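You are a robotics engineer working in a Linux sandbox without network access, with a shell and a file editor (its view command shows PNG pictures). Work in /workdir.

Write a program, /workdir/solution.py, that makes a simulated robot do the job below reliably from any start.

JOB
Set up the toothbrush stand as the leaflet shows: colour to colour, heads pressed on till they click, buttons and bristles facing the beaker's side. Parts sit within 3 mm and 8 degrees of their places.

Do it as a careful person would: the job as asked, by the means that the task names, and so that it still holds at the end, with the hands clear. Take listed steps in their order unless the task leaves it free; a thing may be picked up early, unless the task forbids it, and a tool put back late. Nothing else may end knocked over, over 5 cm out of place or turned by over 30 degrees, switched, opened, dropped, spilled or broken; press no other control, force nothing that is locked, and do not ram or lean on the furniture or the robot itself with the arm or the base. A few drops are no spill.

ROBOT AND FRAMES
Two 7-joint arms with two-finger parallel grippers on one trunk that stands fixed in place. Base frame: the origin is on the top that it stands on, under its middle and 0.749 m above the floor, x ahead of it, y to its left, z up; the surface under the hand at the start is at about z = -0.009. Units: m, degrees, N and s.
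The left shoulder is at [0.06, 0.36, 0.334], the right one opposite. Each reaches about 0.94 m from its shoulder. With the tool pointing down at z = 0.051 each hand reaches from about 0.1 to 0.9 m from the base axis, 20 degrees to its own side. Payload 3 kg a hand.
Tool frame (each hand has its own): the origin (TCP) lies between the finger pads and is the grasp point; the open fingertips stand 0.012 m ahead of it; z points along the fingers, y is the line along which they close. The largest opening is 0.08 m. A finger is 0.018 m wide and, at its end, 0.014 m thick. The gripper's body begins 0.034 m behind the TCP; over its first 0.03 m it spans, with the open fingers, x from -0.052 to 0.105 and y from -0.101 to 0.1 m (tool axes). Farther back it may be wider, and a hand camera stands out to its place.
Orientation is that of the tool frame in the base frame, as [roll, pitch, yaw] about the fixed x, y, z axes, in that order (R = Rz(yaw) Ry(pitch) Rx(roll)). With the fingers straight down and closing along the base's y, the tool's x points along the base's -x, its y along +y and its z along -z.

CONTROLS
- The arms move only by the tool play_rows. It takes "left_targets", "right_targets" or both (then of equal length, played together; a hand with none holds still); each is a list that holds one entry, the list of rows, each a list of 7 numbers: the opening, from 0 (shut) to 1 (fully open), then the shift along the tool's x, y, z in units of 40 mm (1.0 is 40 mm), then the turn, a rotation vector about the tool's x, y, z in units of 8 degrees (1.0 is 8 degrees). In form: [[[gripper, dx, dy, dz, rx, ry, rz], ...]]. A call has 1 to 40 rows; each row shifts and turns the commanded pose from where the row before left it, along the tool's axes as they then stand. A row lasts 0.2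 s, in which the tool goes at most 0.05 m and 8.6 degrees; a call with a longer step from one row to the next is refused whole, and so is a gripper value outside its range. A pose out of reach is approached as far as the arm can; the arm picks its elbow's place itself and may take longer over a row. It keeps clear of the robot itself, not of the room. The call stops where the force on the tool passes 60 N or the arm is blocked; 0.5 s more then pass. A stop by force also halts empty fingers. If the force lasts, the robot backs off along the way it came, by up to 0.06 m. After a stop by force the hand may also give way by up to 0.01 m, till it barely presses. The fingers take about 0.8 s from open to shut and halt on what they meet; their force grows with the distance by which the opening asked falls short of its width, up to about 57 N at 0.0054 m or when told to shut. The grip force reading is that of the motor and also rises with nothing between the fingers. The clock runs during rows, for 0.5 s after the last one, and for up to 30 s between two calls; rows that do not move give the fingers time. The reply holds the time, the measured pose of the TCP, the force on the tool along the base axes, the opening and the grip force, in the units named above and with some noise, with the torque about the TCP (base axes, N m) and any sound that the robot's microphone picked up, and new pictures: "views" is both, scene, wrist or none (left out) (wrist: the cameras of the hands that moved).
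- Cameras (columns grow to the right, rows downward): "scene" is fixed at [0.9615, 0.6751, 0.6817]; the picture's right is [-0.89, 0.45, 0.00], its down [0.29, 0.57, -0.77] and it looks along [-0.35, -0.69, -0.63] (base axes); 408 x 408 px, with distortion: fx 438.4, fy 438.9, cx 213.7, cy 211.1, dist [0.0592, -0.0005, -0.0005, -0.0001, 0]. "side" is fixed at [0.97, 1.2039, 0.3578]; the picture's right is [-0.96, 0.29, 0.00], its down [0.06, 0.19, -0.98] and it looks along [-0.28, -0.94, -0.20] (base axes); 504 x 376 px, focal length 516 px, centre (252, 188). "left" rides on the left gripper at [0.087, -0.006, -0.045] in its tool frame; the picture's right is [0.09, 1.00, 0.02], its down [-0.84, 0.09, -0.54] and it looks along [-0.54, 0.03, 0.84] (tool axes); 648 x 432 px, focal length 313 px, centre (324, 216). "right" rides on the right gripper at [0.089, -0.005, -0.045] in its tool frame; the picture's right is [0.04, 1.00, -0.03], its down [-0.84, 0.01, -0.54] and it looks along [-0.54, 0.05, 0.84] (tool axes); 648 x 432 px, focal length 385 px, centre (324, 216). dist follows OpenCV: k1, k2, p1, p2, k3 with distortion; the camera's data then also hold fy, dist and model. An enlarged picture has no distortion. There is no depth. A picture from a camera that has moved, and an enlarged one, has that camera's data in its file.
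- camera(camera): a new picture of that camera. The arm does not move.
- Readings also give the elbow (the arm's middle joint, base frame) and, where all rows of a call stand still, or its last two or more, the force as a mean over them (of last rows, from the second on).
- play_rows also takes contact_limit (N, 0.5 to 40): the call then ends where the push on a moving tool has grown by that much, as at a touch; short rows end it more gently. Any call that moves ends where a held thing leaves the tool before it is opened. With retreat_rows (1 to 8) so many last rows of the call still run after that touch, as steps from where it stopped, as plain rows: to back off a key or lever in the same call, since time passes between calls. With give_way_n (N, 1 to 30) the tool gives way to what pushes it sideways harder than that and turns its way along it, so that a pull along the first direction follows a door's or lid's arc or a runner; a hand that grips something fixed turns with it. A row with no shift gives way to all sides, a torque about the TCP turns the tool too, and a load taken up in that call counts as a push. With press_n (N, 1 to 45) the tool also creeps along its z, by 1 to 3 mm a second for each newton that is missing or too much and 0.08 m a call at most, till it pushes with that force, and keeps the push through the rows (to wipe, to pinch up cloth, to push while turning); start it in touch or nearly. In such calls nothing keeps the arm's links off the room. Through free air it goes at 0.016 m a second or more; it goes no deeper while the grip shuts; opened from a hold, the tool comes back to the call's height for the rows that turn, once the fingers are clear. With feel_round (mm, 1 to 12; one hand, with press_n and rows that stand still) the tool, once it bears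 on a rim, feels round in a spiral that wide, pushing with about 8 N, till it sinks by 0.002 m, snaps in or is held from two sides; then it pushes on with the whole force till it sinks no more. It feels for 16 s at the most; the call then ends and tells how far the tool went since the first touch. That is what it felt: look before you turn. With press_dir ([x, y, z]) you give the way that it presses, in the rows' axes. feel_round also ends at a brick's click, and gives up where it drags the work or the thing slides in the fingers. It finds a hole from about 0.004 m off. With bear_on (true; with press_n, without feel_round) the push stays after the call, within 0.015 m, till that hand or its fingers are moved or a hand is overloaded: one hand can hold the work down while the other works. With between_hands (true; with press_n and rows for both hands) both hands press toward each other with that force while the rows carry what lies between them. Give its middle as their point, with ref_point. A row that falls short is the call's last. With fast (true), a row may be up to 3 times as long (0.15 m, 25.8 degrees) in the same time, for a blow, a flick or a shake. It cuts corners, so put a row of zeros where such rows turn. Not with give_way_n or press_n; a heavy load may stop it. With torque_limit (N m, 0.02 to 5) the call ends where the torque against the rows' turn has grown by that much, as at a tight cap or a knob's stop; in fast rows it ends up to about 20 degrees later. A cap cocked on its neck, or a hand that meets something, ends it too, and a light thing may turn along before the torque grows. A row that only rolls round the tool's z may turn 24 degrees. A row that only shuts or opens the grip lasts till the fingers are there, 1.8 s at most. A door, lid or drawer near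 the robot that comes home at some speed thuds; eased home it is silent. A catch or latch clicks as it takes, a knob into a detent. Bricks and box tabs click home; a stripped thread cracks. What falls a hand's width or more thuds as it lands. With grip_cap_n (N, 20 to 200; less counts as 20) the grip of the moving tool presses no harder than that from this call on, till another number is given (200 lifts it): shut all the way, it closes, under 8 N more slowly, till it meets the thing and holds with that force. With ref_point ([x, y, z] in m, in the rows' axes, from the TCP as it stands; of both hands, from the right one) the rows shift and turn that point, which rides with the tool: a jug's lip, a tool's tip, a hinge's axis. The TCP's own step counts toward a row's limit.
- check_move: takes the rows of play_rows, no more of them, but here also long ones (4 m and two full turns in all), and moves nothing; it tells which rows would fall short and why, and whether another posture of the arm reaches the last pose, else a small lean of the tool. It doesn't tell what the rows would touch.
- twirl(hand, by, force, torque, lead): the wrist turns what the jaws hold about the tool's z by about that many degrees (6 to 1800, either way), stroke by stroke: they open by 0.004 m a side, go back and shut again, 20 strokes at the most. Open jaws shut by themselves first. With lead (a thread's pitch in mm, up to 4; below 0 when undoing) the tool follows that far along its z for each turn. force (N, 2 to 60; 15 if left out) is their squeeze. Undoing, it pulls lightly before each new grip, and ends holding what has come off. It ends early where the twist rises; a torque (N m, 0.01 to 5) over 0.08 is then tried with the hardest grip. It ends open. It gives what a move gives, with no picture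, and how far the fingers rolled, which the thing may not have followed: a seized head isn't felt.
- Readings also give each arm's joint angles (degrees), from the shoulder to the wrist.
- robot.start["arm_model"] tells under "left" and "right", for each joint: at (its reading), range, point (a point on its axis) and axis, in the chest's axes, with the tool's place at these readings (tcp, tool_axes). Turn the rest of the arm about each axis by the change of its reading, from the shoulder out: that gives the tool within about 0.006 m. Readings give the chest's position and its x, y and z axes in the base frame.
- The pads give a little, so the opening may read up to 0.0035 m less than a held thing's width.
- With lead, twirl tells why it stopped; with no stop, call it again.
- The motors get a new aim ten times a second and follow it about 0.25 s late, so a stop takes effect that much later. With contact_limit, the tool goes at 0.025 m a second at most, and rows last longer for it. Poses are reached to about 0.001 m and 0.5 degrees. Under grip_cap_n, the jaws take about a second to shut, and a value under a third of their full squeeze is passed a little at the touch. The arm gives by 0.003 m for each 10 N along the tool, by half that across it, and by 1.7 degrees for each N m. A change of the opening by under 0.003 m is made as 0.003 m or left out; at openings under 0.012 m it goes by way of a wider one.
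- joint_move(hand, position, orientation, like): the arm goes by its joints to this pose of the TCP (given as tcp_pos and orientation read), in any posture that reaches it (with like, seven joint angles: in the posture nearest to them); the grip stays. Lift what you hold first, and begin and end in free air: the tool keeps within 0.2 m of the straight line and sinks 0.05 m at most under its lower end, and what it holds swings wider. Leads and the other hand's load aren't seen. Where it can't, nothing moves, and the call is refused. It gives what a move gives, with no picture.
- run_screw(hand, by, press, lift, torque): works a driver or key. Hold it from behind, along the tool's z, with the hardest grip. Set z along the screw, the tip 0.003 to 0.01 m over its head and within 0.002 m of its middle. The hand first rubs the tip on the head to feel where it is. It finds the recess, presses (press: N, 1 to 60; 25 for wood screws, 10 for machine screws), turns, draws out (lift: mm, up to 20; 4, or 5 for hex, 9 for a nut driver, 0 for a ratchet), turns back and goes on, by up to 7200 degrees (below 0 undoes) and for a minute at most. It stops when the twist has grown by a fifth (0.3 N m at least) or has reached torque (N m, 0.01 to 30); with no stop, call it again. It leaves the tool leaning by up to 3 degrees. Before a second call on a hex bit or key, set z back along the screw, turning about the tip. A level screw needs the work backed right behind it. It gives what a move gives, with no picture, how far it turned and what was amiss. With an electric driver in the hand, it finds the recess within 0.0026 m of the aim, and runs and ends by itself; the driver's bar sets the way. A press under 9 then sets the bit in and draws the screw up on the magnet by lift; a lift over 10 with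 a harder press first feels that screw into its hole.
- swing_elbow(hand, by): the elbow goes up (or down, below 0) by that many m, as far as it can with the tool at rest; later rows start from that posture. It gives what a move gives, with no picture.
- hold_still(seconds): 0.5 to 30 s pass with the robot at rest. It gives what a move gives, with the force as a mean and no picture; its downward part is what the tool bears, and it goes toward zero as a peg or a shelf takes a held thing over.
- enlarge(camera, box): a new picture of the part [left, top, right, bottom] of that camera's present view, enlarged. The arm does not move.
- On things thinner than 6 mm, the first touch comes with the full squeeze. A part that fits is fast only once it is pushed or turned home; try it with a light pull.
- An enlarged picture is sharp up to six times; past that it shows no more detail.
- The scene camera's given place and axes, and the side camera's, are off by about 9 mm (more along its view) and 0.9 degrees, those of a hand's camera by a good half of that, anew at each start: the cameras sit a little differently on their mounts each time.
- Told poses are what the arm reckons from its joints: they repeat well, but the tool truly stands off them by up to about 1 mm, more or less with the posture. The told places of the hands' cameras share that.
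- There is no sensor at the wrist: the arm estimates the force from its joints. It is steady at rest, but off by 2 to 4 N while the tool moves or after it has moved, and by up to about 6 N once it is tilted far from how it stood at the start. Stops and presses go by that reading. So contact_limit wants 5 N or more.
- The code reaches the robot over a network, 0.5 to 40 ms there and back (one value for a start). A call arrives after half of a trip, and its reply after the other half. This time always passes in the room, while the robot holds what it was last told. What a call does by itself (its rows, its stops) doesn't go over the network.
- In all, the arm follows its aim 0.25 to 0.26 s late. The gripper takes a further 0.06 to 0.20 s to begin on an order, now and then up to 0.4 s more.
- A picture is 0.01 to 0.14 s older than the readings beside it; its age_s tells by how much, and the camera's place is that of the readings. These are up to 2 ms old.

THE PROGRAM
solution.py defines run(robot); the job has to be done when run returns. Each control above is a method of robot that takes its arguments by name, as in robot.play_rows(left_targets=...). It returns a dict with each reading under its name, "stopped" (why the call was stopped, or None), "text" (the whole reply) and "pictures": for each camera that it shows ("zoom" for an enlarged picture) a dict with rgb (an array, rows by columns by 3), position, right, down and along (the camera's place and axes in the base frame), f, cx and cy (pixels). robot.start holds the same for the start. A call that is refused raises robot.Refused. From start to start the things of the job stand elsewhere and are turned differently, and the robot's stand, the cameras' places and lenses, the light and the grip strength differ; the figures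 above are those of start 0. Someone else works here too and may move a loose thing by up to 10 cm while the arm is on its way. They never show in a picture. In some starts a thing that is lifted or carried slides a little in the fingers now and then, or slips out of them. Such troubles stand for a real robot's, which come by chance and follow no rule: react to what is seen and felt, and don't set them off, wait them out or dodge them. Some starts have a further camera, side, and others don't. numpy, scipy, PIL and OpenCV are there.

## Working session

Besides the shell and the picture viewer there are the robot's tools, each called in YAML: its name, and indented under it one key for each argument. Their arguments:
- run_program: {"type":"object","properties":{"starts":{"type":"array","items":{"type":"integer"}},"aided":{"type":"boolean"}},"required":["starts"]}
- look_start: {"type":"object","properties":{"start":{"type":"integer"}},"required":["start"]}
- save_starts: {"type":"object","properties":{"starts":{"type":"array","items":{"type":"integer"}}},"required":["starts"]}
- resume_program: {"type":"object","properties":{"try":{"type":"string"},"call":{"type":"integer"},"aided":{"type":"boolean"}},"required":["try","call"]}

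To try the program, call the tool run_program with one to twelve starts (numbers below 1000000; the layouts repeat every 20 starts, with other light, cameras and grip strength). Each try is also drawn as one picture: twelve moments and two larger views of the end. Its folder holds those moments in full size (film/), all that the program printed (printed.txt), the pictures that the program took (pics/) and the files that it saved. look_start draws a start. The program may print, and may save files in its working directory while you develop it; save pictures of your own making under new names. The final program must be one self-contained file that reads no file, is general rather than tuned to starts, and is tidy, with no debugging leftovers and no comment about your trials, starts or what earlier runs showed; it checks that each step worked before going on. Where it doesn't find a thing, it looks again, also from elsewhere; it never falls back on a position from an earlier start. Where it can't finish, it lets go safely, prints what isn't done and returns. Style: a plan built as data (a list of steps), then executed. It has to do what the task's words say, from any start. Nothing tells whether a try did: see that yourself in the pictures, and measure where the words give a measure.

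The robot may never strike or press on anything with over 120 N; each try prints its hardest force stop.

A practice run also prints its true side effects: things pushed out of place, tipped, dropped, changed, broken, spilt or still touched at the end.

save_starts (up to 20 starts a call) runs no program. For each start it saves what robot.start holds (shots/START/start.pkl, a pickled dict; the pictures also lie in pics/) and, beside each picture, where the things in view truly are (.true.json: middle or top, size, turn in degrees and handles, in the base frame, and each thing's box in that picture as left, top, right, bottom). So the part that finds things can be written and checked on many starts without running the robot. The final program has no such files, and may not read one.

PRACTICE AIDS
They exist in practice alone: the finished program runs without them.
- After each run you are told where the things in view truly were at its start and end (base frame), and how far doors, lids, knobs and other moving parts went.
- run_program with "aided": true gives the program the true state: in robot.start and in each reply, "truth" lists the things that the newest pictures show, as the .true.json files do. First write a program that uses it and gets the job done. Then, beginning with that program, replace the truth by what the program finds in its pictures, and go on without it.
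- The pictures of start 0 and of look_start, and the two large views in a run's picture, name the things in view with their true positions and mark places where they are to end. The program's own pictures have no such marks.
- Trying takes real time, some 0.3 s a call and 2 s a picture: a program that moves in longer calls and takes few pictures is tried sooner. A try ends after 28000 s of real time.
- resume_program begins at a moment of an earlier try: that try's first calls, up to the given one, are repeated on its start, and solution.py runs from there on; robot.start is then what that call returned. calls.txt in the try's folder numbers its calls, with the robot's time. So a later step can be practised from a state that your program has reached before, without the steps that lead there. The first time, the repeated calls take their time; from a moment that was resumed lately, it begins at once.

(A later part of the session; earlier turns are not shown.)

```bash
cd /workdir && sed -n 420,900p solution.py
```

```text
    def project(self, points):
        return self.pixels(carry(inverse(self.pose), points))

    def shows(self, pixels, margin=3):
        return np.all((pixels > margin) & (pixels < self.size - 1 - margin), -1)

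    def slopes(self, pixels, normals):
        """How fast the colour changes along the normals, less what it changes across them."""
        if self._slopes is None:
            smooth = cv2.GaussianBlur(np.log(self.rgb.astype(np.float32) + 40), (0, 0), 1.0)
            self._slopes = [cv2.Sobel(smooth, -1, *order, scale=0.125) for order in ((1, 0), (0, 1))]
        gx, gy = (sample(g, pixels) for g in self._slopes)
        nx, ny = normals[..., :1], normals[..., 1:]
        along = np.linalg.norm(gx * nx + gy * ny, axis=-1)
        return np.maximum(along - np.linalg.norm(gy * nx - gx * ny, axis=-1), 0)


def colour_at(views, points):
    """The mean shares of red, green and blue at some points."""
    raw, balanced = [np.full((1, 3), 255.0)], [np.ones((1, 3))]
    for view in views:
        raw.append(sample(view.rgb, view.project(points))[view.sees(carry(inverse(view.pose), points))] + 4.0)
        balanced.append(raw[-1] * view.balance)
    raw, balanced = np.concatenate(raw), np.concatenate(balanced)
    return np.average(balanced / balanced.sum(1, keepdims=True), 0, 1.02 - ramp(raw.max(1), 235, 255))


def hue_at(views, points):
    return cv2.cvtColor(np.float32([[colour_at(views, points)]]), cv2.COLOR_RGB2HSV)[0, 0, 0]


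def outline(view, shape, to_camera):
    """The edge points of a shape that a view shows, with their pixels and their normals there."""
    points, ways = shape.edges(inverse(to_camera)[:3, 3])
    pixels = view.pixels(carry(to_camera, points))
    normals = unit(view.pixels(carry(to_camera, points + 0.05 * ways)) - pixels)[:, ::-1] * (1, -1)
    keep = view.sees(carry(to_camera, points))
    return points[keep], pixels[keep], normals[keep]


def edges_near(view, pixels, normals, reach, count=5):
    """The strongest edges of the picture along each normal: their offsets in pixels and weights."""
    steps = np.arange(-int(reach) - 1, int(reach) + 2)
    slope = view.slopes(pixels[:, None] + normals[:, None] * steps[:, None], normals[:, None])
    before, here, after = slope[:, :-2], slope[:, 1:-1], slope[:, 2:]
    peak = np.where((here > before) & (here >= after), here, 0)
    offset = steps[1:-1] + np.clip(0.5 * (after - before) / np.maximum(2 * here - before - after, 1e-6), -1, 1)
    best = np.argsort(-peak, 1)[:, :count]
    peak, offset = np.take_along_axis(peak, best, 1), np.take_along_axis(offset, best, 1)
    return offset, peak ** 2 / (peak ** 2 + 0.04 ** 2)


def align(views, shape, to_camera, spread, reach, first=0.0):
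    """Fits a shape's edges to those in pictures.

    to_camera(x, view) places the shape for the unknowns x, which are expected within spread of zero;
    reach is how far off the edges may be at first.
    Returns x, the share of the outline that lies on an edge, and the doubt left in x.
    """
    spread = np.asarray(spread, float)
    x, share, normal = np.zeros(len(spread)) + first, 0.0, np.eye(len(spread))
    for width in reach * np.array([1, 0.6, 0.3, 0.15, 0.05, 0]):
        rows = []
        for view in views:
            placed = to_camera(x * spread, view)
            points, pixels, normals = outline(view, shape, placed)
            if len(points) < 8:
                continue
            per_metre = view.f / np.median(carry(placed, points)[:, 2])
            sigma = max(width * per_metre, 0.15 * MM * per_metre, 0.7)
            moved = [view.pixels(carry(to_camera((x + d) * spread, view), points)) for d in np.eye(len(x)) * 1e-3]
            jacobian = ((np.array(moved) - pixels) * normals).sum(-1).T * 1e3
            offset, weight = edges_near(view, pixels, normals, min(2.5 * sigma + 2, 120))
            rows.append((jacobian / sigma, offset / sigma, weight))
        if not rows:
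            return 0 * x, 0.0, spread
        jacobian, offset, weight = (np.concatenate(v) for v in zip(*rows))
        step = np.zeros(len(x))
        for narrow in (1, 1, 1, 1.4, 1.4, 1.4) if width else (1,) * 5:
            pull = weight * np.exp(-0.5 * (narrow * (offset - (jacobian @ step)[:, None])) ** 2)
            total = pull.sum(1) + 1e-9
            trust = total / (total + 0.15)
            weighted = jacobian.T * trust * 0.25
            normal = weighted @ jacobian + np.eye(len(x))
            step = np.linalg.solve(normal, weighted @ ((pull * offset).sum(1) / total) - x)
        x += step
        share = ((np.abs(offset - (jacobian @ step)[:, None]) < 2) & (weight > 0.2)).any(1).mean()
    return x * spread, share, np.sqrt(np.diag(inverse(normal))) * spread


def align_widely(views, shape, to_camera, spread, reach, tries, enough=0.85):
    """As align, from several first guesses; keeps the best."""
    guesses = np.random.default_rng(0).normal(size=(tries, len(spread)))
    best = align(views, shape, to_camera, spread, reach)
    for first in guesses:
        if best[1] >= enough:
            break
        best = max(best, align(views, shape, to_camera, spread, reach, first), key=lambda fit: fit[1])
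    return best


# ---------------------------------------------------------------- searching

class Chart:
    """What several views agree on, as level maps of each paint."""

    def __init__(self, views, low, high, cell):
        self.views, self.cell = views, cell
        self.low = np.array(low, float)
        self.counts = np.ceil((high - self.low) / cell).astype(int)
        self.clear = [np.float32(view.cover > 2) for view in views]
        self.paints, self.layers = {}, {}

    def layer(self, paint, z):
        key = paint, round(z / self.cell / 2)
        if paint not in self.paints:
            self.paints[paint] = [np.dstack([view.paint(paint) * clear, clear])
                                  for view, clear in zip(self.views, self.clear)]
        if key not in self.layers:
            plane = np.array([[0, self.cell, self.low[0]], [self.cell, 0, self.low[1]], [0, 0, z], [0, 0, 1]])
            total = 0
            for view, image in zip(self.views, self.paints[paint]):
                lens = np.array([[view.f, 0, view.centre[0]], [0, view.f, view.centre[1]], [0, 0, 1]])
                total = total + cv2.warpPerspective(image, lens @ inverse(view.pose)[:3] @ plane,
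                                                    tuple(int(n) for n in self.counts[::-1]),
                                                    flags=cv2.INTER_LINEAR | cv2.WARP_INVERSE_MAP)
            self.layers[key] = total[..., 0] / (total[..., 1] + 0.3)
        return self.layers[key]

    def find(self, looks, scale, placings, count, apart):
        """The best places for a pattern, as pairs (score, pose).

        looks are triples (paint, weight, points in mm); each placing is tried at every cell of the chart.
        """
        rows, columns = self.counts
        best, which = np.full((rows, columns), -9, np.float32), np.zeros((rows, columns), int)
        for k, placing in enumerate(placings):
            score = np.zeros_like(best)
            for paint, weight, points in looks:
                for x, y, z in carry(placing @ sized(scale), points):
                    i, j = round(x / self.cell), round(y / self.cell)
                    if abs(i) < rows and abs(j) < columns:
                        seen = self.layer(paint, z)[max(i, 0):rows + min(i, 0), max(j, 0):columns + min(j, 0)]
                        score[max(-i, 0):rows - max(i, 0), max(-j, 0):columns - max(j, 0)] += weight / len(points) * seen
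            which[score > best] = k
            best = np.maximum(best, score)
        best, found = cv2.GaussianBlur(best, (0, 0), 1.0), []
        for _ in range(count):
            i, j = np.unravel_index(np.argmax(best), best.shape)
            found.append((float(best[i, j]), shift(*self.low + np.array([i, j]) * self.cell) @ placings[which[i, j]]))
            cv2.circle(best, (int(j), int(i)), int(apart / self.cell), -9, -1)
        return found


def fit_stand(view, pose, scale, spread, reach, tries):
    x, share, _ = align_widely([view], STAND, lambda x, v: inverse(v.pose) @ pose @ nudge(x) @ sized(scale),
                               spread, reach, tries, 0.92)
    return pose @ nudge(x), share


def find_stand(views, height):
    """The stand's rough pose and the size of a nominal mm, or None."""
    looks = [("pale", 0.7, border(58, 106)), ("pale", 0.3, np.r_[grid([-40], [-58, 0, 58], [0]), grid([0], [-20, 20, 60], [0])]),
             ("pale", -0.5, border(80, 136)), ("pale", -0.5, [(x + d, y + d, 0) for x, y in SOCKETS for d in (-4, 4)])]
    chart = Chart(views, (0.1, -0.6), (0.9, 0.6), 0.004)
    for _, pose in chart.find(looks, MM, [shift(z=height) @ turn(z=a) for a in range(0, 360, 4)], 4, 0.04):
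        def to_camera(x, view, pose=pose):
            k = 7 + 2 * views.index(view)
            return shift(*x[k:k + 2]) @ inverse(view.pose) @ pose @ nudge(x) @ sized(MM * (1 + x[6]))

        spread = [0.006, 0.006, 0.004, 0.1, 0.1, 2, 0.05] + [0.004] * (2 * len(views))
        x, share, _ = align_widely(views, STAND, to_camera, spread, 0.006, 8)
        if share > 0.6:
            return pose @ nudge(x), MM * (1 + x[6])
    return None


def sight_stand(views, pose, scale):
    """Triples (view, points on the stand, their pixels) for the views that show the stand well."""
    sightings = []
    for view in views:
        seen, share = fit_stand(view, pose, scale, [0.008] * 3 + [0.7] * 3, 0.005, 25)
        points, pixels, _ = outline(view, STAND, inverse(view.pose) @ seen @ sized(scale))
        if share > 0.72 and len(points) > 100:
            sightings.append((view, points[::len(points) // 12], pixels[::len(points) // 12]))
    return sightings


def calibrate(sightings, touches, pose, scale):
    """The stand's pose, the size of a nominal mm and how each hand's camera truly sits.

    For each hand, sightings lists its views of the stand, and touches the height at which it felt its top.
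    """
    spread = np.array([0.02, 0.02, 0.02, 5, 0.1] + ([0.004, 0.004, 0.007] + [0.5] * 3 + [0.5 * MM] * 3) * len(sightings))

    def stand(x):
        return shift(*pose[:3, 3] + x[:3]) @ turn(z=heading(pose[:3, 0]) + x[3])

    def misses(z):
        x, found = z * spread, [z]
        for own, triples in zip(x[5:].reshape(-1, 9), sightings):
            for view, points, pixels in triples:
                eye = shift(*own[6:]) @ view.told @ nudge(own)
                seen = carry(inverse(eye) @ stand(x), points * scale * (1 + x[4]))
                found.append(((view.pixels(seen) - pixels) * seen[:, 2:] / view.f / (0.6 * MM)).ravel())
        found += [[(touch + own[8] - stand(x)[2, 3]) / (0.3 * MM)] for own, touch in zip(x[5:].reshape(-1, 9), touches)]
        return np.concatenate(found)

    result = least_squares(misses, np.zeros(len(spread)), loss="soft_l1", f_scale=2)
    if np.percentile(np.abs(result.fun), 85) > 2.5:
        raise Setback("the views of the stand do not agree")
    x = result.x * spread
    return stand(x), scale * (1 + x[4]), [nudge(own) for own in x[5:].reshape(-1, 9)]


# ---------------------------------------------------------------- the scene

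class Part:
    """A loose part of the set. Its pose is None while its place is not known."""

    def __init__(self, kind, colour):
        self.kind, self.colour, self.shape = kind, colour, SHAPES[kind]
        self.pose, self.last, self.hue, self.seated = None, None, 44.0, False
        self.paint = colour if colour in PAINTS else "warm"

    def __str__(self):
        return f"{self.kind} ({self.colour})" if self.colour else self.kind

    def looks(self, lying=False):
        looks = (LYING_LOOKS if lying else LOOKS)[self.kind]
        return [(self.paint if paint == "own" else paint, weight, points) for paint, weight, points in looks]

    def tilt(self):
        return angle_between(self.pose[:3, 2], UP)

    def lying(self):
        return self.tilt() > 45

    def rests(self):
        """The tilts at which it may be set down, the best first. A ring that is left aslant drops flat."""
        return [0] + ([45] * (self.kind == "ring") + [self.tilt()]) * int(self.lying())

    def lose(self):
        self.last, self.pose, self.seated = self.pose[:3, 3], None, False

    def swap(self, other):
        self.pose, self.hue, other.pose, other.hue = other.pose, other.hue, self.pose, self.hue


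class Scene:
    """What is known of the table: the stand, the parts, and the trays, leaflet and clothes airer that are in the way."""

    def __init__(self, parts, stand, scale, stand_views):
        self.parts, self.stand, self.scale = parts, stand, scale
        self.table = stand[2, 3] - STAND_HEIGHT * scale
        self.trays, self.walls, self.edge = [], [], None
        self.leaflet = self.airer = self.spots = np.zeros((0, 3))
        top = grid(np.linspace(-66, 66, 34), np.linspace(-118, 118, 60), [0])
        holes = [(x, y, 16) for x, y in SOCKETS] + list(WELLS.values())
        self.top = scale * top[np.all([np.hypot(top[:, 0] - x, top[:, 1] - y) > r + 1 for x, y, r in holes], 0)]
        hues = [hue_at(stand_views, self.on_stand(oval(x, y, 17, 19)[0])) for x, y in SOCKETS]
        self.order = min(itertools.permutations(COLOURS),
                         key=lambda order: sum(wrap(hue - HUES[colour]) ** 2 for hue, colour in zip(hues, order)))

    def on_stand(self, points):
        return carry(self.stand @ sized(self.scale), points)

    def seat(self, part):
        """The pose in which a part is to end."""
        if part.kind in STATIONS:
            place = carry(self.parts["handle", part.colour].pose, UP * STATIONS[part.kind] * self.scale)
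            return frame(place, self.stand[:3, :3])
        place = WELLS[part.kind] if part.kind in WELLS else SOCKETS[self.order.index(part.colour)]
        return self.stand @ shift(*self.scale * np.array([*place[:2], -DEPTHS[part.kind]]))

    def carries(self, part):
        return part.kind == "handle" and self.parts["ring", part.colour].seated

    def skin(self, part, pose=None):
        return carry(part.pose if pose is None else pose, part.shape.skin * self.scale)

    def middle(self, part, pose=None):
        return carry(part.pose if pose is None else pose, UP * part.shape.height * self.scale / 2)

    def reversed(self, part, pose):
        """The pose with the part's ends changed over."""
        return pose @ shift(z=part.shape.height * self.scale) @ turn(x=180)

    def known(self, *left_out):
        return [part for part in self.parts.values() if part.pose is not None and part not in left_out]

    def things(self, *left_out):
        """Points on everything that a touch could upset."""
        return np.concatenate([self.leaflet, self.airer] + [self.skin(part) for part in self.known(*left_out)])

    def ledges(self):
        """Points on the trays' rims and pegs and on the stand's top."""
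        return np.concatenate([carry(self.stand, self.top)] + [carry(tray, TRAY_LEDGES) for tray in self.trays])

    def ground(self, points):
        """The height of the table, tray or stand under each point."""
        height = np.full(np.shape(points)[:-1], self.table)
        surfaces = [(tray, TRAY_HALF, self.table + TRAY_FLOOR) for tray in self.trays]
        for placed, half, level in surfaces + [(self.stand @ sized(self.scale), STAND_HALF, self.stand[2, 3])]:
            height[np.all(np.abs(carry(inverse(placed), points)[..., :2]) < half, -1)] = level
        return height

    def inward(self, place):
        """From a place on a tray's rim, the way into the tray; None elsewhere."""
        for tray in self.trays:
            local, inner = carry(inverse(tray), place)[:2], np.subtract(TRAY_HALF, 12)
            way = np.clip(local, -inner, inner) - local
            if 2 < np.linalg.norm(way) < 18 and place[2] < self.table + 0.02:
                return unit(tray[:3, :2] @ way)
        return None

    def caught(self, part):
        """Whether a part is a ring that sits across a tray's rim, and may cling to it."""
        inward = self.inward(self.middle(part)) if part.kind == "ring" else None
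        return inward is not None and abs(inward @ part.pose[:3, 2]) < 0.7

    def nearest_tray(self, part):
        return min(self.trays, key=lambda tray: distance(tray[:3, 3], part.pose[:3, 3]))

    def riders(self, ring):
        """The tall parts that a jerk of the tray would topple, if the ring is caught on it."""
        tall = [part for part in self.known() if part.kind != "ring" and not part.seated and not part.lying()]
        return [part for part in tall if self.caught(ring)
                and np.all(np.abs(carry(inverse(self.nearest_tray(ring)), part.pose[:3, 3])[:2]) < np.add(TRAY_HALF, 38))]

    def overview(self, views):
        self.cover(views)
        return Chart(views, (-0.1, -0.8), (1.0, 0.8), 0.005)

    def follow_stand(self, views):
        """Finds the stand anew if it has been moved, and takes its parts along; returns whether it is seen."""
        def fitted(pose, slack):
            def to_camera(x, view):
                k = 3 + 2 * views.index(view)
                return shift(*x[k:k + 2]) @ inverse(view.pose) @ pose @ shift(*x[:2]) @ turn(z=x[2]) @ sized(self.scale)

            spread = [slack, slack, 500 * slack] + [0.6 * MM] * (2 * len(views))
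            x, share, _ = align_widely(views, STAND, to_camera, spread, slack, 4, 0.7)
            return pose @ shift(*x[:2]) @ turn(z=x[2]), share

        self.cover(views)
        pose, share = fitted(self.stand, 0.003)
        if share < 0.55:
            self.cover(views, *self.known())
            found = find_stand(views, self.stand[2, 3])
            if not found:
                return False
            pose = fitted(shift(z=self.stand[2, 3] - found[0][2, 3]) @ upright(found[0]), 0.005)[0]
        if distance(carry(pose, self.top), carry(self.stand, self.top)).max() > 2.5 * MM:
            for part in self.known():
                part.pose = pose @ inverse(self.stand) @ part.pose if part.seated else part.pose
            self.stand = pose
        return True

    def find_leaflet(self, views):
        self.leaflet, self.walls = np.zeros((0, 3)), []
        width = np.linspace(-190, 190, 7)
        looks = [("pale", 1.0, np.r_[grid([-10], width, [0]), grid([-60, -120], [-190, 190], [0])]),
                 ("pale", -1.0, np.r_[grid([20], width, [0]), grid([-20, -60], [-235, 235], [0])])]
        placings = [shift(z=self.table + 0.004) @ turn(z=a) @ turn(y=LEAFLET_SLOPE) for a in range(-88, 90, 4)]
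        score, pose = self.overview(views).find(looks, MM, placings, 1, 0.1)[0]

        def board(x):
            foot = shift(x[0], x[1]) @ frame(pose[:3, 3]) @ turn(z=x[2])
            return foot @ frame(axes=pose[:3, :3]) @ turn(y=x[3]) @ sized(MM * (1 + x[4]))

        if score > 0.3:
            x = align_widely(views, LEAFLET, lambda x, view: inverse(view.pose) @ board(x),
                             [0.01, 0.01, 3, 3, 0.04], 0.01, 2, 0.7)[0]
            self.leaflet = carry(board(x), grid(np.linspace(-300, 0, 21), np.linspace(-210, 210, 29), [2]))
            self.walls = [self.leaflet]

    def find_trays(self, views):
        """Finds the trays in the views; those out of sight stay as they were last seen."""
        looks = [("table", 1.0, border(148, 120)), ("table", -1.0, border(102, 80)), ("pale", -0.5, border(60, 40))]
        placings = [shift(z=self.table + TRAY_RIM) @ turn(z=heading(self.stand[:3, 0]) + a) for a in range(-88, 90, 4)]
        taken, found = np.r_[self.leaflet, self.stand[None, :3, 3]][:, :2], []
        guesses = self.overview(views).find(looks, MM, placings, 4, 0.18)
        masks = [view.painted("table") for view in views]
        for _, pose in guesses:
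            def tray(x, pose=pose):
                return pose @ shift(x[0], x[1]) @ turn(z=x[2]) @ np.diag([MM * (1 + x[3]), MM * (1 + x[4]), MM, 1])

            rim = carry(pose, border(*TRAY_HALF) * MM)
            in_view = np.mean([view.shows(view.project(rim)) for view in views]) > (0.75 if self.trays else 0.3)
            if in_view and len(found) < 2 and distance(taken, pose[:2, 3]).min() > 0.1:
                x, share, _ = align_widely(masks, TRAY, lambda x, view: inverse(view.pose) @ tray(x),
                                           [0.01, 0.01, 4, 0.06, 0.06], 0.012, 4)
                found += [tray(x)] * int(share > 0.52)
        kept = [old for old in self.trays if all(distance(old[:3, 3], new[:3, 3]) > 0.18 for new in found)]
        self.trays = (found + kept)[:2]

    def find_table(self, views):
        """Finds the table's outline and the bare places on it. The airer stands against the rear half of its right end."""
        chart = self.overview(views)
        bare = cv2.erode(np.uint8(chart.layer("table", self.table) > 0.35), np.ones((5, 5)))
        labels = cv2.connectedComponents(bare)[1]
        bare = np.uint8(np.bincount(labels.ravel(), bare.ravel())[labels] * chart.cell ** 2 > 0.03)
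        inside = [np.argwhere(bare) * chart.cell + chart.low, self.ledges()[:, :2]]
        self.edge = cv2.convexHull(np.float32(np.concatenate(inside)))
        corners = sorted(cv2.boxPoints(cv2.minAreaRect(self.edge)), key=lambda corner: corner @ self.stand[:2, 1])
        back, front = sorted(corners[:2], key=lambda corner: corner @ self.stand[:2, 0])
        self.airer = carry(shift(*front, self.table) @ turn(z=heading(front - back)), AIRER)
        spots = np.argwhere(cv2.erode(bare, np.ones((13, 13)))[::6, ::6]) * 6 * chart.cell + chart.low
        self.spots = np.c_[spots, np.full(len(spots), self.table)][spots[:, 0] > 0.15]

    def fit(self, part, pose, views, spread, reach, tries=0, pivot=None):
        """The part's pose near the given one, and the share of its outline that the views confirm."""
        pivot = frame(self.middle(part, pose), pose[:3, :3]) if pivot is None else pivot
        local = inverse(pivot) @ pose
        slack = [0.6 * MM] * (2 * len(views) if len(views) > 1 else 0)

        def to_camera(x, view):
            k = 6 + 2 * views.index(view)
            return shift(*x[k:k + 2]) @ inverse(view.pose) @ pivot @ nudge(x) @ local @ sized(self.scale)

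        x, share, _ = align_widely(views, part.shape, to_camera, [*spread, *slack], reach, tries, 0.8)
        return pivot @ nudge(x) @ local, share

    def settle(self, part, view):
        """Takes a part that seems nearly upright in a view to stand flat, and to rest on the ground if it is near to it."""
        middle, flat = self.middle(part), upright(part.pose)
        if part.tilt() < (6 if part.kind == "ring" else 2.5) or self.caught(part):
            part.pose = shift(*middle - self.middle(part, flat)) @ flat
        sight, lowest = middle - view.pose[:3, 3], self.skin(part)[:, 2].min()
        rise = self.ground(middle) - lowest
        resting = rise < 8 * MM if part.lying() else rise < 2.5 * MM and part.tilt() < 1 and not self.caught(part)
        rise = rise if resting and rise > -3.5 * MM else max(self.table - lowest, 0)
        part.pose = shift(*sight * rise / min(sight[2], -0.03)) @ part.pose
        if part.kind == "ring" and part.lying():
            # Its faces look alike. The top points away from a rim off which it has tipped; else the nearer face will do.
            ledge = self.ledges()[np.argmin(distance(self.ledges(), middle))]
            if (middle - ledge if distance(middle, ledge) < 0.025 else -middle) @ part.pose[:3, 2] < 0:
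                part.pose = self.reversed(part, part.pose)

    def cover(self, views, *left_out):
        points = np.concatenate([self.things(*left_out), carry(self.stand, self.top)])
        for view in views:
            view.hide(points, self.walls)

    def likeness(self, part, pose, views):
        """How well the paints agree with the part being in that pose."""
        total = 0.0
        for paint, weight, points in part.looks(pose[2, 2] < 0.7):
            points = carry(pose @ sized(self.scale), points)
            found = np.concatenate([sample(view.paint(paint), view.project(points))
                                    [view.sees(carry(inverse(view.pose), points))] for view in views])
            total += weight * found.sum() / (len(found) + 0.5)
        if part.kind == "ring":
            # A handle without its ring shows a white collar there.
            total *= ramp(self.near_side(pose, views, part.paint, 7.2, (5.5, 7.5)), 0.1, 0.5)
        if part.kind == "tube":
            total = 0.6 * total + 0.4 * self.near_side(pose, views, "red", 14, (17.5, 19, 32, 44))
        return total

    def near_side(self, pose, views, paint, radius, heights):
        """How much of a paint is at some heights on the side that a part turns toward each camera."""
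        found = []
        for view in views:
            facing = pose @ turn(z=heading(carry(inverse(pose), view.pose[:3, 3]))) @ sized(self.scale)
            found.append(sample(view.paint(paint), view.project(carry(facing, grid([radius], [-2, 0, 2], heights)))))
        return np.mean(found)

    def panel_turn(self, pose, views):
        """The turn about a handle's axis that best explains where its white panel is seen, and how much that gains."""
        angles = np.arange(0, 360, 5)
        heights = np.array([10, 18, 104, 110, 31, 38, 45, 52, 59, 66, 72, 93])[:, None]
        points, normals = printed(SHAPES["handle"].lofts[0], heights, angles)
        points, normals = carry(pose @ sized(self.scale), points), normals @ pose[:3, :3].T
        white = np.zeros(len(angles))
        for view in views:
            seen = view.sees(carry(inverse(view.pose), points).reshape(-1, 3)).reshape(points.shape[:2])
            weight = seen * ramp((unit(view.pose[:3, 3] - points) * normals).sum(-1), 0.12, 0.6)
            strength = sample(view.paint("strength"), view.project(points))
            if weight.sum() > 3:
```

run_program:
  starts: [400,401,403,404,406,413]

```text
start 400: the program ran to its end; ended at 647 s after 451 calls; force stops 0; side effects: none; picture: runs/066_start400/film.png
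truly, at the start (base frame, m): toothbrush stand middle [0.537, -0.004, 0.006], turned 92.0 degrees; toothbrush handle middle [0.537, -0.341, 0.074], turned -21.0 degrees; marker ring middle [0.622, 0.266, 0.0], turned 173.0 degrees; toothbrush handle middle [0.545, -0.243, 0.074], turned -22.0 degrees; marker ring middle [0.701, 0.29, -0.004], turned -178.0 degrees; toothbrush handle middle [0.48, -0.233, 0.074], turned 146.0 degrees; marker ring middle [0.661, 0.319, 0.0], turned -179.0 degrees; toothbrush handle middle [0.482, -0.283, 0.074], turned -124.0 degrees; marker ring middle [0.594, 0.403, -0.004], turned -95.0 degrees; rinsing beaker middle [0.635, -0.293, 0.035], turned 137.0 degrees; travel toothpaste middle [0.477, 0.279, 0.062], turned 25.0 degrees; brush head middle [0.533, 0.21, 0.033], turned 98.0 degrees; brush head middle [0.565, 0.231, 0.033], turned 114.0 degrees; brush head middle [0.567, 0.283, 0.033], turned 62.0 degrees; brush head middle [0.557, 0.321, 0.033], turned 101.0 degrees; handle tray middle [0.563, -0.268, -0.003], turned 85.0 degrees
truly, at the end (base frame, m): toothbrush stand middle [0.537, -0.004, 0.006], turned 92.0 degrees; toothbrush handle middle [0.499, -0.098, 0.078], turned 92.0 degrees; marker ring middle [0.498, -0.098, 0.131], turned 162.0 degrees; toothbrush handle middle [0.497, -0.037, 0.078], turned 92.0 degrees; marker ring middle [0.497, -0.037, 0.131], turned 141.0 degrees; toothbrush handle middle [0.493, 0.025, 0.078], turned 92.0 degrees; marker ring middle [0.493, 0.025, 0.131], turned 153.0 degrees; toothbrush handle middle [0.491, 0.087, 0.078], turned 92.0 degrees; marker ring middle [0.49, 0.087, 0.131], turned -115.0 degrees; rinsing beaker middle [0.572, -0.064, 0.049], turned 155.0 degrees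; travel toothpaste middle [0.567, 0.06, 0.07], turned -87.0 degrees; brush head middle [0.498, -0.037, 0.173], turned 93.0 degrees; brush head middle [0.5, -0.098, 0.173], turned 92.0 degrees; brush head middle [0.494, 0.025, 0.173], turned 93.0 degrees; brush head middle [0.492, 0.087, 0.173], turned 93.0 degrees
The toothbrush stand is set up.

start 401: the program ran to its end; ended at 628 s after 440 calls; force stops 0; side effects: none; picture: runs/066_start401/film.png
truly, at the start (base frame, m): toothbrush stand middle [0.518, -0.068, 0.009], turned 87.0 degrees; toothbrush handle middle [0.498, -0.315, 0.074], turned -157.0 degrees; marker ring middle [0.704, 0.097, -0.001], turned -83.0 degrees; toothbrush handle middle [0.549, -0.43, 0.074], turned 137.0 degrees; marker ring middle [0.563, 0.159, 0.003], turned 21.0 degrees; toothbrush handle middle [0.465, -0.453, 0.074], turned -15.0 degrees; marker ring middle [0.468, 0.281, 0.003], turned -127.0 degrees; toothbrush handle middle [0.451, -0.31, 0.074], turned 161.0 degrees; marker ring middle [0.592, 0.197, 0.003], turned -165.0 degrees; rinsing beaker middle [0.617, -0.322, 0.037], turned 80.0 degrees; travel toothpaste middle [0.436, 0.156, 0.062], turned -34.0 degrees; brush head middle [0.505, 0.089, 0.034], turned 31.0 degrees; brush head middle [0.514, 0.163, 0.034], turned 119.0 degrees; brush head middle [0.544, 0.193, 0.034], turned 50.0 degrees; brush head middle [0.51, 0.268, 0.034], turned 109.0 degrees; brush head tray middle [0.528, 0.184, 0.002], turned 87.0 degrees
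truly, at the end (base frame, m): toothbrush stand middle [0.518, -0.068, 0.009], turned 87.0 degrees; toothbrush handle middle [0.473, -0.156, 0.078], turned 89.0 degrees; marker ring middle [0.473, -0.157, 0.129], turned -111.0 degrees; toothbrush handle middle [0.476, -0.096, 0.078], turned 88.0 degrees; marker ring middle [0.476, -0.096, 0.129], turned 33.0 degrees; toothbrush handle middle [0.478, -0.036, 0.078], turned 87.0 degrees; marker ring middle [0.477, -0.036, 0.129], turned 141.0 degrees; toothbrush handle middle [0.482, 0.023, 0.078], turned 87.0 degrees; marker ring middle [0.482, 0.023, 0.129], turned 173.0 degrees; rinsing beaker middle [0.546, -0.129, 0.05], turned 166.0 degrees; travel toothpaste middle [0.551, -0.011, 0.071], turned -92.0 degrees; brush head middle [0.484, 0.023, 0.169], turned 88.0 degrees; brush head middle [0.479, -0.037, 0.169], turned 87.0 degrees; brush head middle [0.474, -0.156, 0.169], turned 87.0 degrees; brush head middle [0.477, -0.096, 0.169], turned 87.0 degrees
The toothbrush stand is set up.

start 403: the program ran to its end; ended at 665 s after 480 calls; force stops 0; side effects: none; picture: runs/066_start403/film.png
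truly, at the start (base frame, m): toothbrush stand middle [0.517, -0.116, 0.005], turned 120.0 degrees; toothbrush handle middle [0.564, -0.448, 0.069], turned 144.0 degrees; marker ring middle [0.45, 0.299, -0.004], turned 51.0 degrees; toothbrush handle middle [0.531, -0.353, 0.069], turned 150.0 degrees; marker ring middle [0.417, 0.246, 0.0], turned 40.0 degrees; toothbrush handle middle [0.496, -0.461, 0.069], turned 143.0 degrees; marker ring middle [0.578, 0.304, -0.004], turned -89.0 degrees; toothbrush handle middle [0.475, -0.347, 0.069], turned 44.0 degrees; marker ring middle [0.648, 0.175, 0.0], turned -43.0 degrees; rinsing beaker middle [0.643, -0.359, 0.033], turned -151.0 degrees; travel toothpaste middle [0.568, 0.096, 0.058], turned 27.0 degrees; brush head middle [0.516, 0.097, 0.031], turned 80.0 degrees; brush head middle [0.496, 0.118, 0.031], turned 136.0 degrees; brush head middle [0.495, 0.17, 0.031], turned 76.0 degrees; brush head middle [0.507, 0.225, 0.031], turned 67.0 degrees; brush head tray middle [0.522, 0.153, 0.0], turned 83.0 degrees
truly, at the end (base frame, m): toothbrush stand middle [0.517, -0.115, 0.005], turned 120.0 degrees; toothbrush handle middle [0.527, -0.212, 0.074], turned 120.0 degrees; marker ring middle [0.527, -0.212, 0.123], turned 6.0 degrees; toothbrush handle middle [0.497, -0.161, 0.074], turned 120.0 degrees; marker ring middle [0.498, -0.161, 0.123], turned 12.0 degrees; toothbrush handle middle [0.467, -0.111, 0.074], turned 121.0 degrees; marker ring middle [0.468, -0.111, 0.123], turned -130.0 degrees; toothbrush handle middle [0.438, -0.06, 0.074], turned 120.0 degrees; marker ring middle [0.438, -0.06, 0.123], turned -73.0 degrees; rinsing beaker middle [0.573, -0.151, 0.045], turned -75.0 degrees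; travel toothpaste middle [0.514, -0.05, 0.066], turned 120.0 degrees; brush head middle [0.439, -0.059, 0.163], turned 120.0 degrees; brush head middle [0.469, -0.11, 0.163], turned 120.0 degrees; brush head middle [0.528, -0.211, 0.163], turned 121.0 degrees; brush head middle [0.498, -0.161, 0.163], turned 120.0 degrees
The toothbrush stand is set up.

start 404: the program ran to its end; ended at 996 s after 642 calls; force stops 0; side effects: none; picture: runs/066_start404/film.png
truly, at the start (base frame, m): toothbrush stand middle [0.41, -0.018, 0.012], turned 91.0 degrees; toothbrush handle middle [0.367, -0.261, 0.078], turned -98.0 degrees; marker ring middle [0.611, 0.388, 0.002], turned 124.0 degrees; toothbrush handle middle [0.443, -0.241, 0.078], turned -74.0 degrees; marker ring middle [0.622, 0.29, 0.002], turned 7.0 degrees; toothbrush handle middle [0.435, -0.38, 0.078], turned -155.0 degrees; marker ring middle [0.382, 0.21, 0.006], turned -136.0 degrees; toothbrush handle middle [0.377, -0.354, 0.078], turned -46.0 degrees; marker ring middle [0.411, 0.294, 0.006], turned -122.0 degrees; rinsing beaker middle [0.488, -0.317, 0.041], turned -140.0 degrees; travel toothpaste middle [0.387, 0.392, 0.062], turned -78.0 degrees; brush head middle [0.466, 0.182, 0.038], turned 94.0 degrees; brush head middle [0.481, 0.229, 0.038], turned 139.0 degrees; brush head middle [0.471, 0.281, 0.038], turned 70.0 degrees; brush head middle [0.475, 0.335, 0.038], turned 163.0 degrees; handle tray middle [0.447, -0.302, 0.003], turned 95.0 degrees
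truly, at the end (base frame, m): toothbrush stand middle [0.41, -0.018, 0.012], turned 91.0 degrees; toothbrush handle middle [0.37, -0.109, 0.083], turned 91.0 degrees; marker ring middle [0.37, -0.109, 0.134], turned 74.0 degrees; toothbrush handle middle [0.369, -0.049, 0.083], turned 91.0 degrees; marker ring middle [0.369, -0.049, 0.134], turned -35.0 degrees; toothbrush handle middle [0.368, 0.011, 0.083], turned 89.0 degrees; marker ring middle [0.368, 0.011, 0.134], turned -165.0 degrees; toothbrush handle middle [0.367, 0.073, 0.083], turned 91.0 degrees; marker ring middle [0.367, 0.073, 0.134], turned -151.0 degrees; rinsing beaker middle [0.443, -0.077, 0.053], turned -92.0 degrees; travel toothpaste middle [0.441, 0.043, 0.075], turned -88.0 degrees; brush head middle [0.371, -0.109, 0.175], turned 91.0 degrees; brush head middle [0.371, -0.049, 0.175], turned 91.0 degrees; brush head middle [0.37, 0.011, 0.175], turned 91.0 degrees; brush head middle [0.368, 0.073, 0.175], turned 91.0 degrees
Setback (5x): a part is out of place.
The toothbrush stand is set up.

start 406: the program ran to its end; ended at 664 s after 463 calls; force stops 0; side effects: none; picture: runs/066_start406/film.png
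truly, at the start (base frame, m): toothbrush stand middle [0.511, -0.038, 0.005], turned 88.0 degrees; toothbrush handle middle [0.527, -0.311, 0.071], turned 101.0 degrees; marker ring middle [0.516, 0.245, -0.001], turned 1.0 degrees; toothbrush handle middle [0.5, -0.393, 0.071], turned 6.0 degrees; marker ring middle [0.621, 0.332, -0.005], turned -146.0 degrees; toothbrush handle middle [0.455, -0.272, 0.071], turned -139.0 degrees; marker ring middle [0.714, 0.274, -0.005], turned -108.0 degrees; toothbrush handle middle [0.425, -0.382, 0.071], turned -148.0 degrees; marker ring middle [0.454, 0.188, -0.001], turned 97.0 degrees; rinsing beaker middle [0.596, -0.408, 0.033], turned -174.0 degrees; travel toothpaste middle [0.458, 0.351, 0.055], turned 101.0 degrees; brush head middle [0.544, 0.142, 0.03], turned 101.0 degrees; brush head middle [0.541, 0.191, 0.03], turned 114.0 degrees; brush head middle [0.574, 0.21, 0.03], turned 64.0 degrees; brush head middle [0.57, 0.262, 0.03], turned 108.0 degrees; brush head tray middle [0.563, 0.206, -0.002], turned 86.0 degrees
truly, at the end (base frame, m): toothbrush stand middle [0.511, -0.038, 0.005], turned 88.0 degrees; toothbrush handle middle [0.467, -0.127, 0.075], turned 89.0 degrees; marker ring middle [0.467, -0.127, 0.126], turned -27.0 degrees; toothbrush handle middle [0.468, -0.067, 0.075], turned 89.0 degrees; marker ring middle [0.467, -0.067, 0.126], turned 169.0 degrees; toothbrush handle middle [0.471, -0.007, 0.075], turned 84.0 degrees; marker ring middle [0.471, -0.006, 0.126], turned -138.0 degrees; toothbrush handle middle [0.473, 0.054, 0.075], turned 87.0 degrees; marker ring middle [0.472, 0.054, 0.126], turned 91.0 degrees; rinsing beaker middle [0.541, -0.099, 0.046], turned -132.0 degrees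; travel toothpaste middle [0.544, 0.021, 0.067], turned 88.0 degrees; brush head middle [0.469, -0.127, 0.167], turned 87.0 degrees; brush head middle [0.47, -0.067, 0.167], turned 88.0 degrees; brush head middle [0.474, 0.054, 0.167], turned 88.0 degrees; brush head middle [0.473, -0.007, 0.167], turned 87.0 degrees
The toothbrush stand is set up.

start 413: the program ran to its end; ended at 1048 s after 1068 calls; force stops 0; side effects: none; picture: runs/066_start413/film.png
truly, at the start (base frame, m): toothbrush stand middle [0.471, 0.031, 0.01], turned 103.0 degrees; toothbrush handle middle [0.532, -0.159, 0.075], turned 60.0 degrees; marker ring middle [0.507, 0.299, 0.004], turned -46.0 degrees; toothbrush handle middle [0.429, -0.278, 0.075], turned -93.0 degrees; marker ring middle [0.566, 0.418, 0.005], turned 10.0 degrees; toothbrush handle middle [0.465, -0.173, 0.075], turned -155.0 degrees; marker ring middle [0.543, 0.376, 0.004], turned 70.0 degrees; toothbrush handle middle [0.542, -0.263, 0.075], turned -129.0 degrees; marker ring middle [0.405, 0.445, 0.0], turned -38.0 degrees; rinsing beaker middle [0.612, -0.282, 0.038], turned 113.0 degrees; travel toothpaste middle [0.465, 0.451, 0.059], turned 7.0 degrees; brush head middle [0.463, 0.24, 0.035], turned 87.0 degrees; brush head middle [0.445, 0.275, 0.035], turned 141.0 degrees; brush head middle [0.477, 0.312, 0.035], turned 73.0 degrees; brush head middle [0.446, 0.353, 0.035], turned 157.0 degrees; handle tray middle [0.531, -0.226, 0.002], turned 93.0 degrees
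truly, at the end (base frame, m): toothbrush stand middle [0.471, 0.031, 0.01], turned 103.0 degrees; toothbrush handle middle [0.45, -0.064, 0.079], turned 104.0 degrees; marker ring middle [0.45, -0.065, 0.129], turned -119.0 degrees; toothbrush handle middle [0.437, -0.006, 0.079], turned 102.0 degrees; marker ring middle [0.348, 0.457, 0.0], turned 71.0 degrees; toothbrush handle middle [0.424, 0.051, 0.079], turned 104.0 degrees; marker ring middle [0.424, 0.051, 0.129], turned 45.0 degrees; toothbrush handle middle [0.412, 0.108, 0.079], turned 103.0 degrees; marker ring middle [0.412, 0.108, 0.129], turned -158.0 degrees; rinsing beaker middle [0.514, -0.02, 0.05], turned 142.0 degrees; travel toothpaste middle [0.488, 0.096, 0.071], turned -78.0 degrees; brush head middle [0.452, -0.064, 0.169], turned 102.0 degrees; brush head middle [0.413, 0.108, 0.169], turned 102.0 degrees; brush head middle [0.425, 0.052, 0.169], turned 103.0 degrees; brush head middle [0.349, 0.581, 0.031], turned -150.0 degrees
truly, parts that move: pink gift box right wall top turns from 90 (shut) to 0 (open) degrees: 0 at the start, 0 to 0 on the way, 0 at the end; pink gift box front wall turns from 90 (shut) to 0 (open) degrees: -0 at the start, -0 to -0 on the way, -0 at the end
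Setback (9x): the left arm finds no viewpoint.
Not done: fit ring orange
Not done: fit head orange
```

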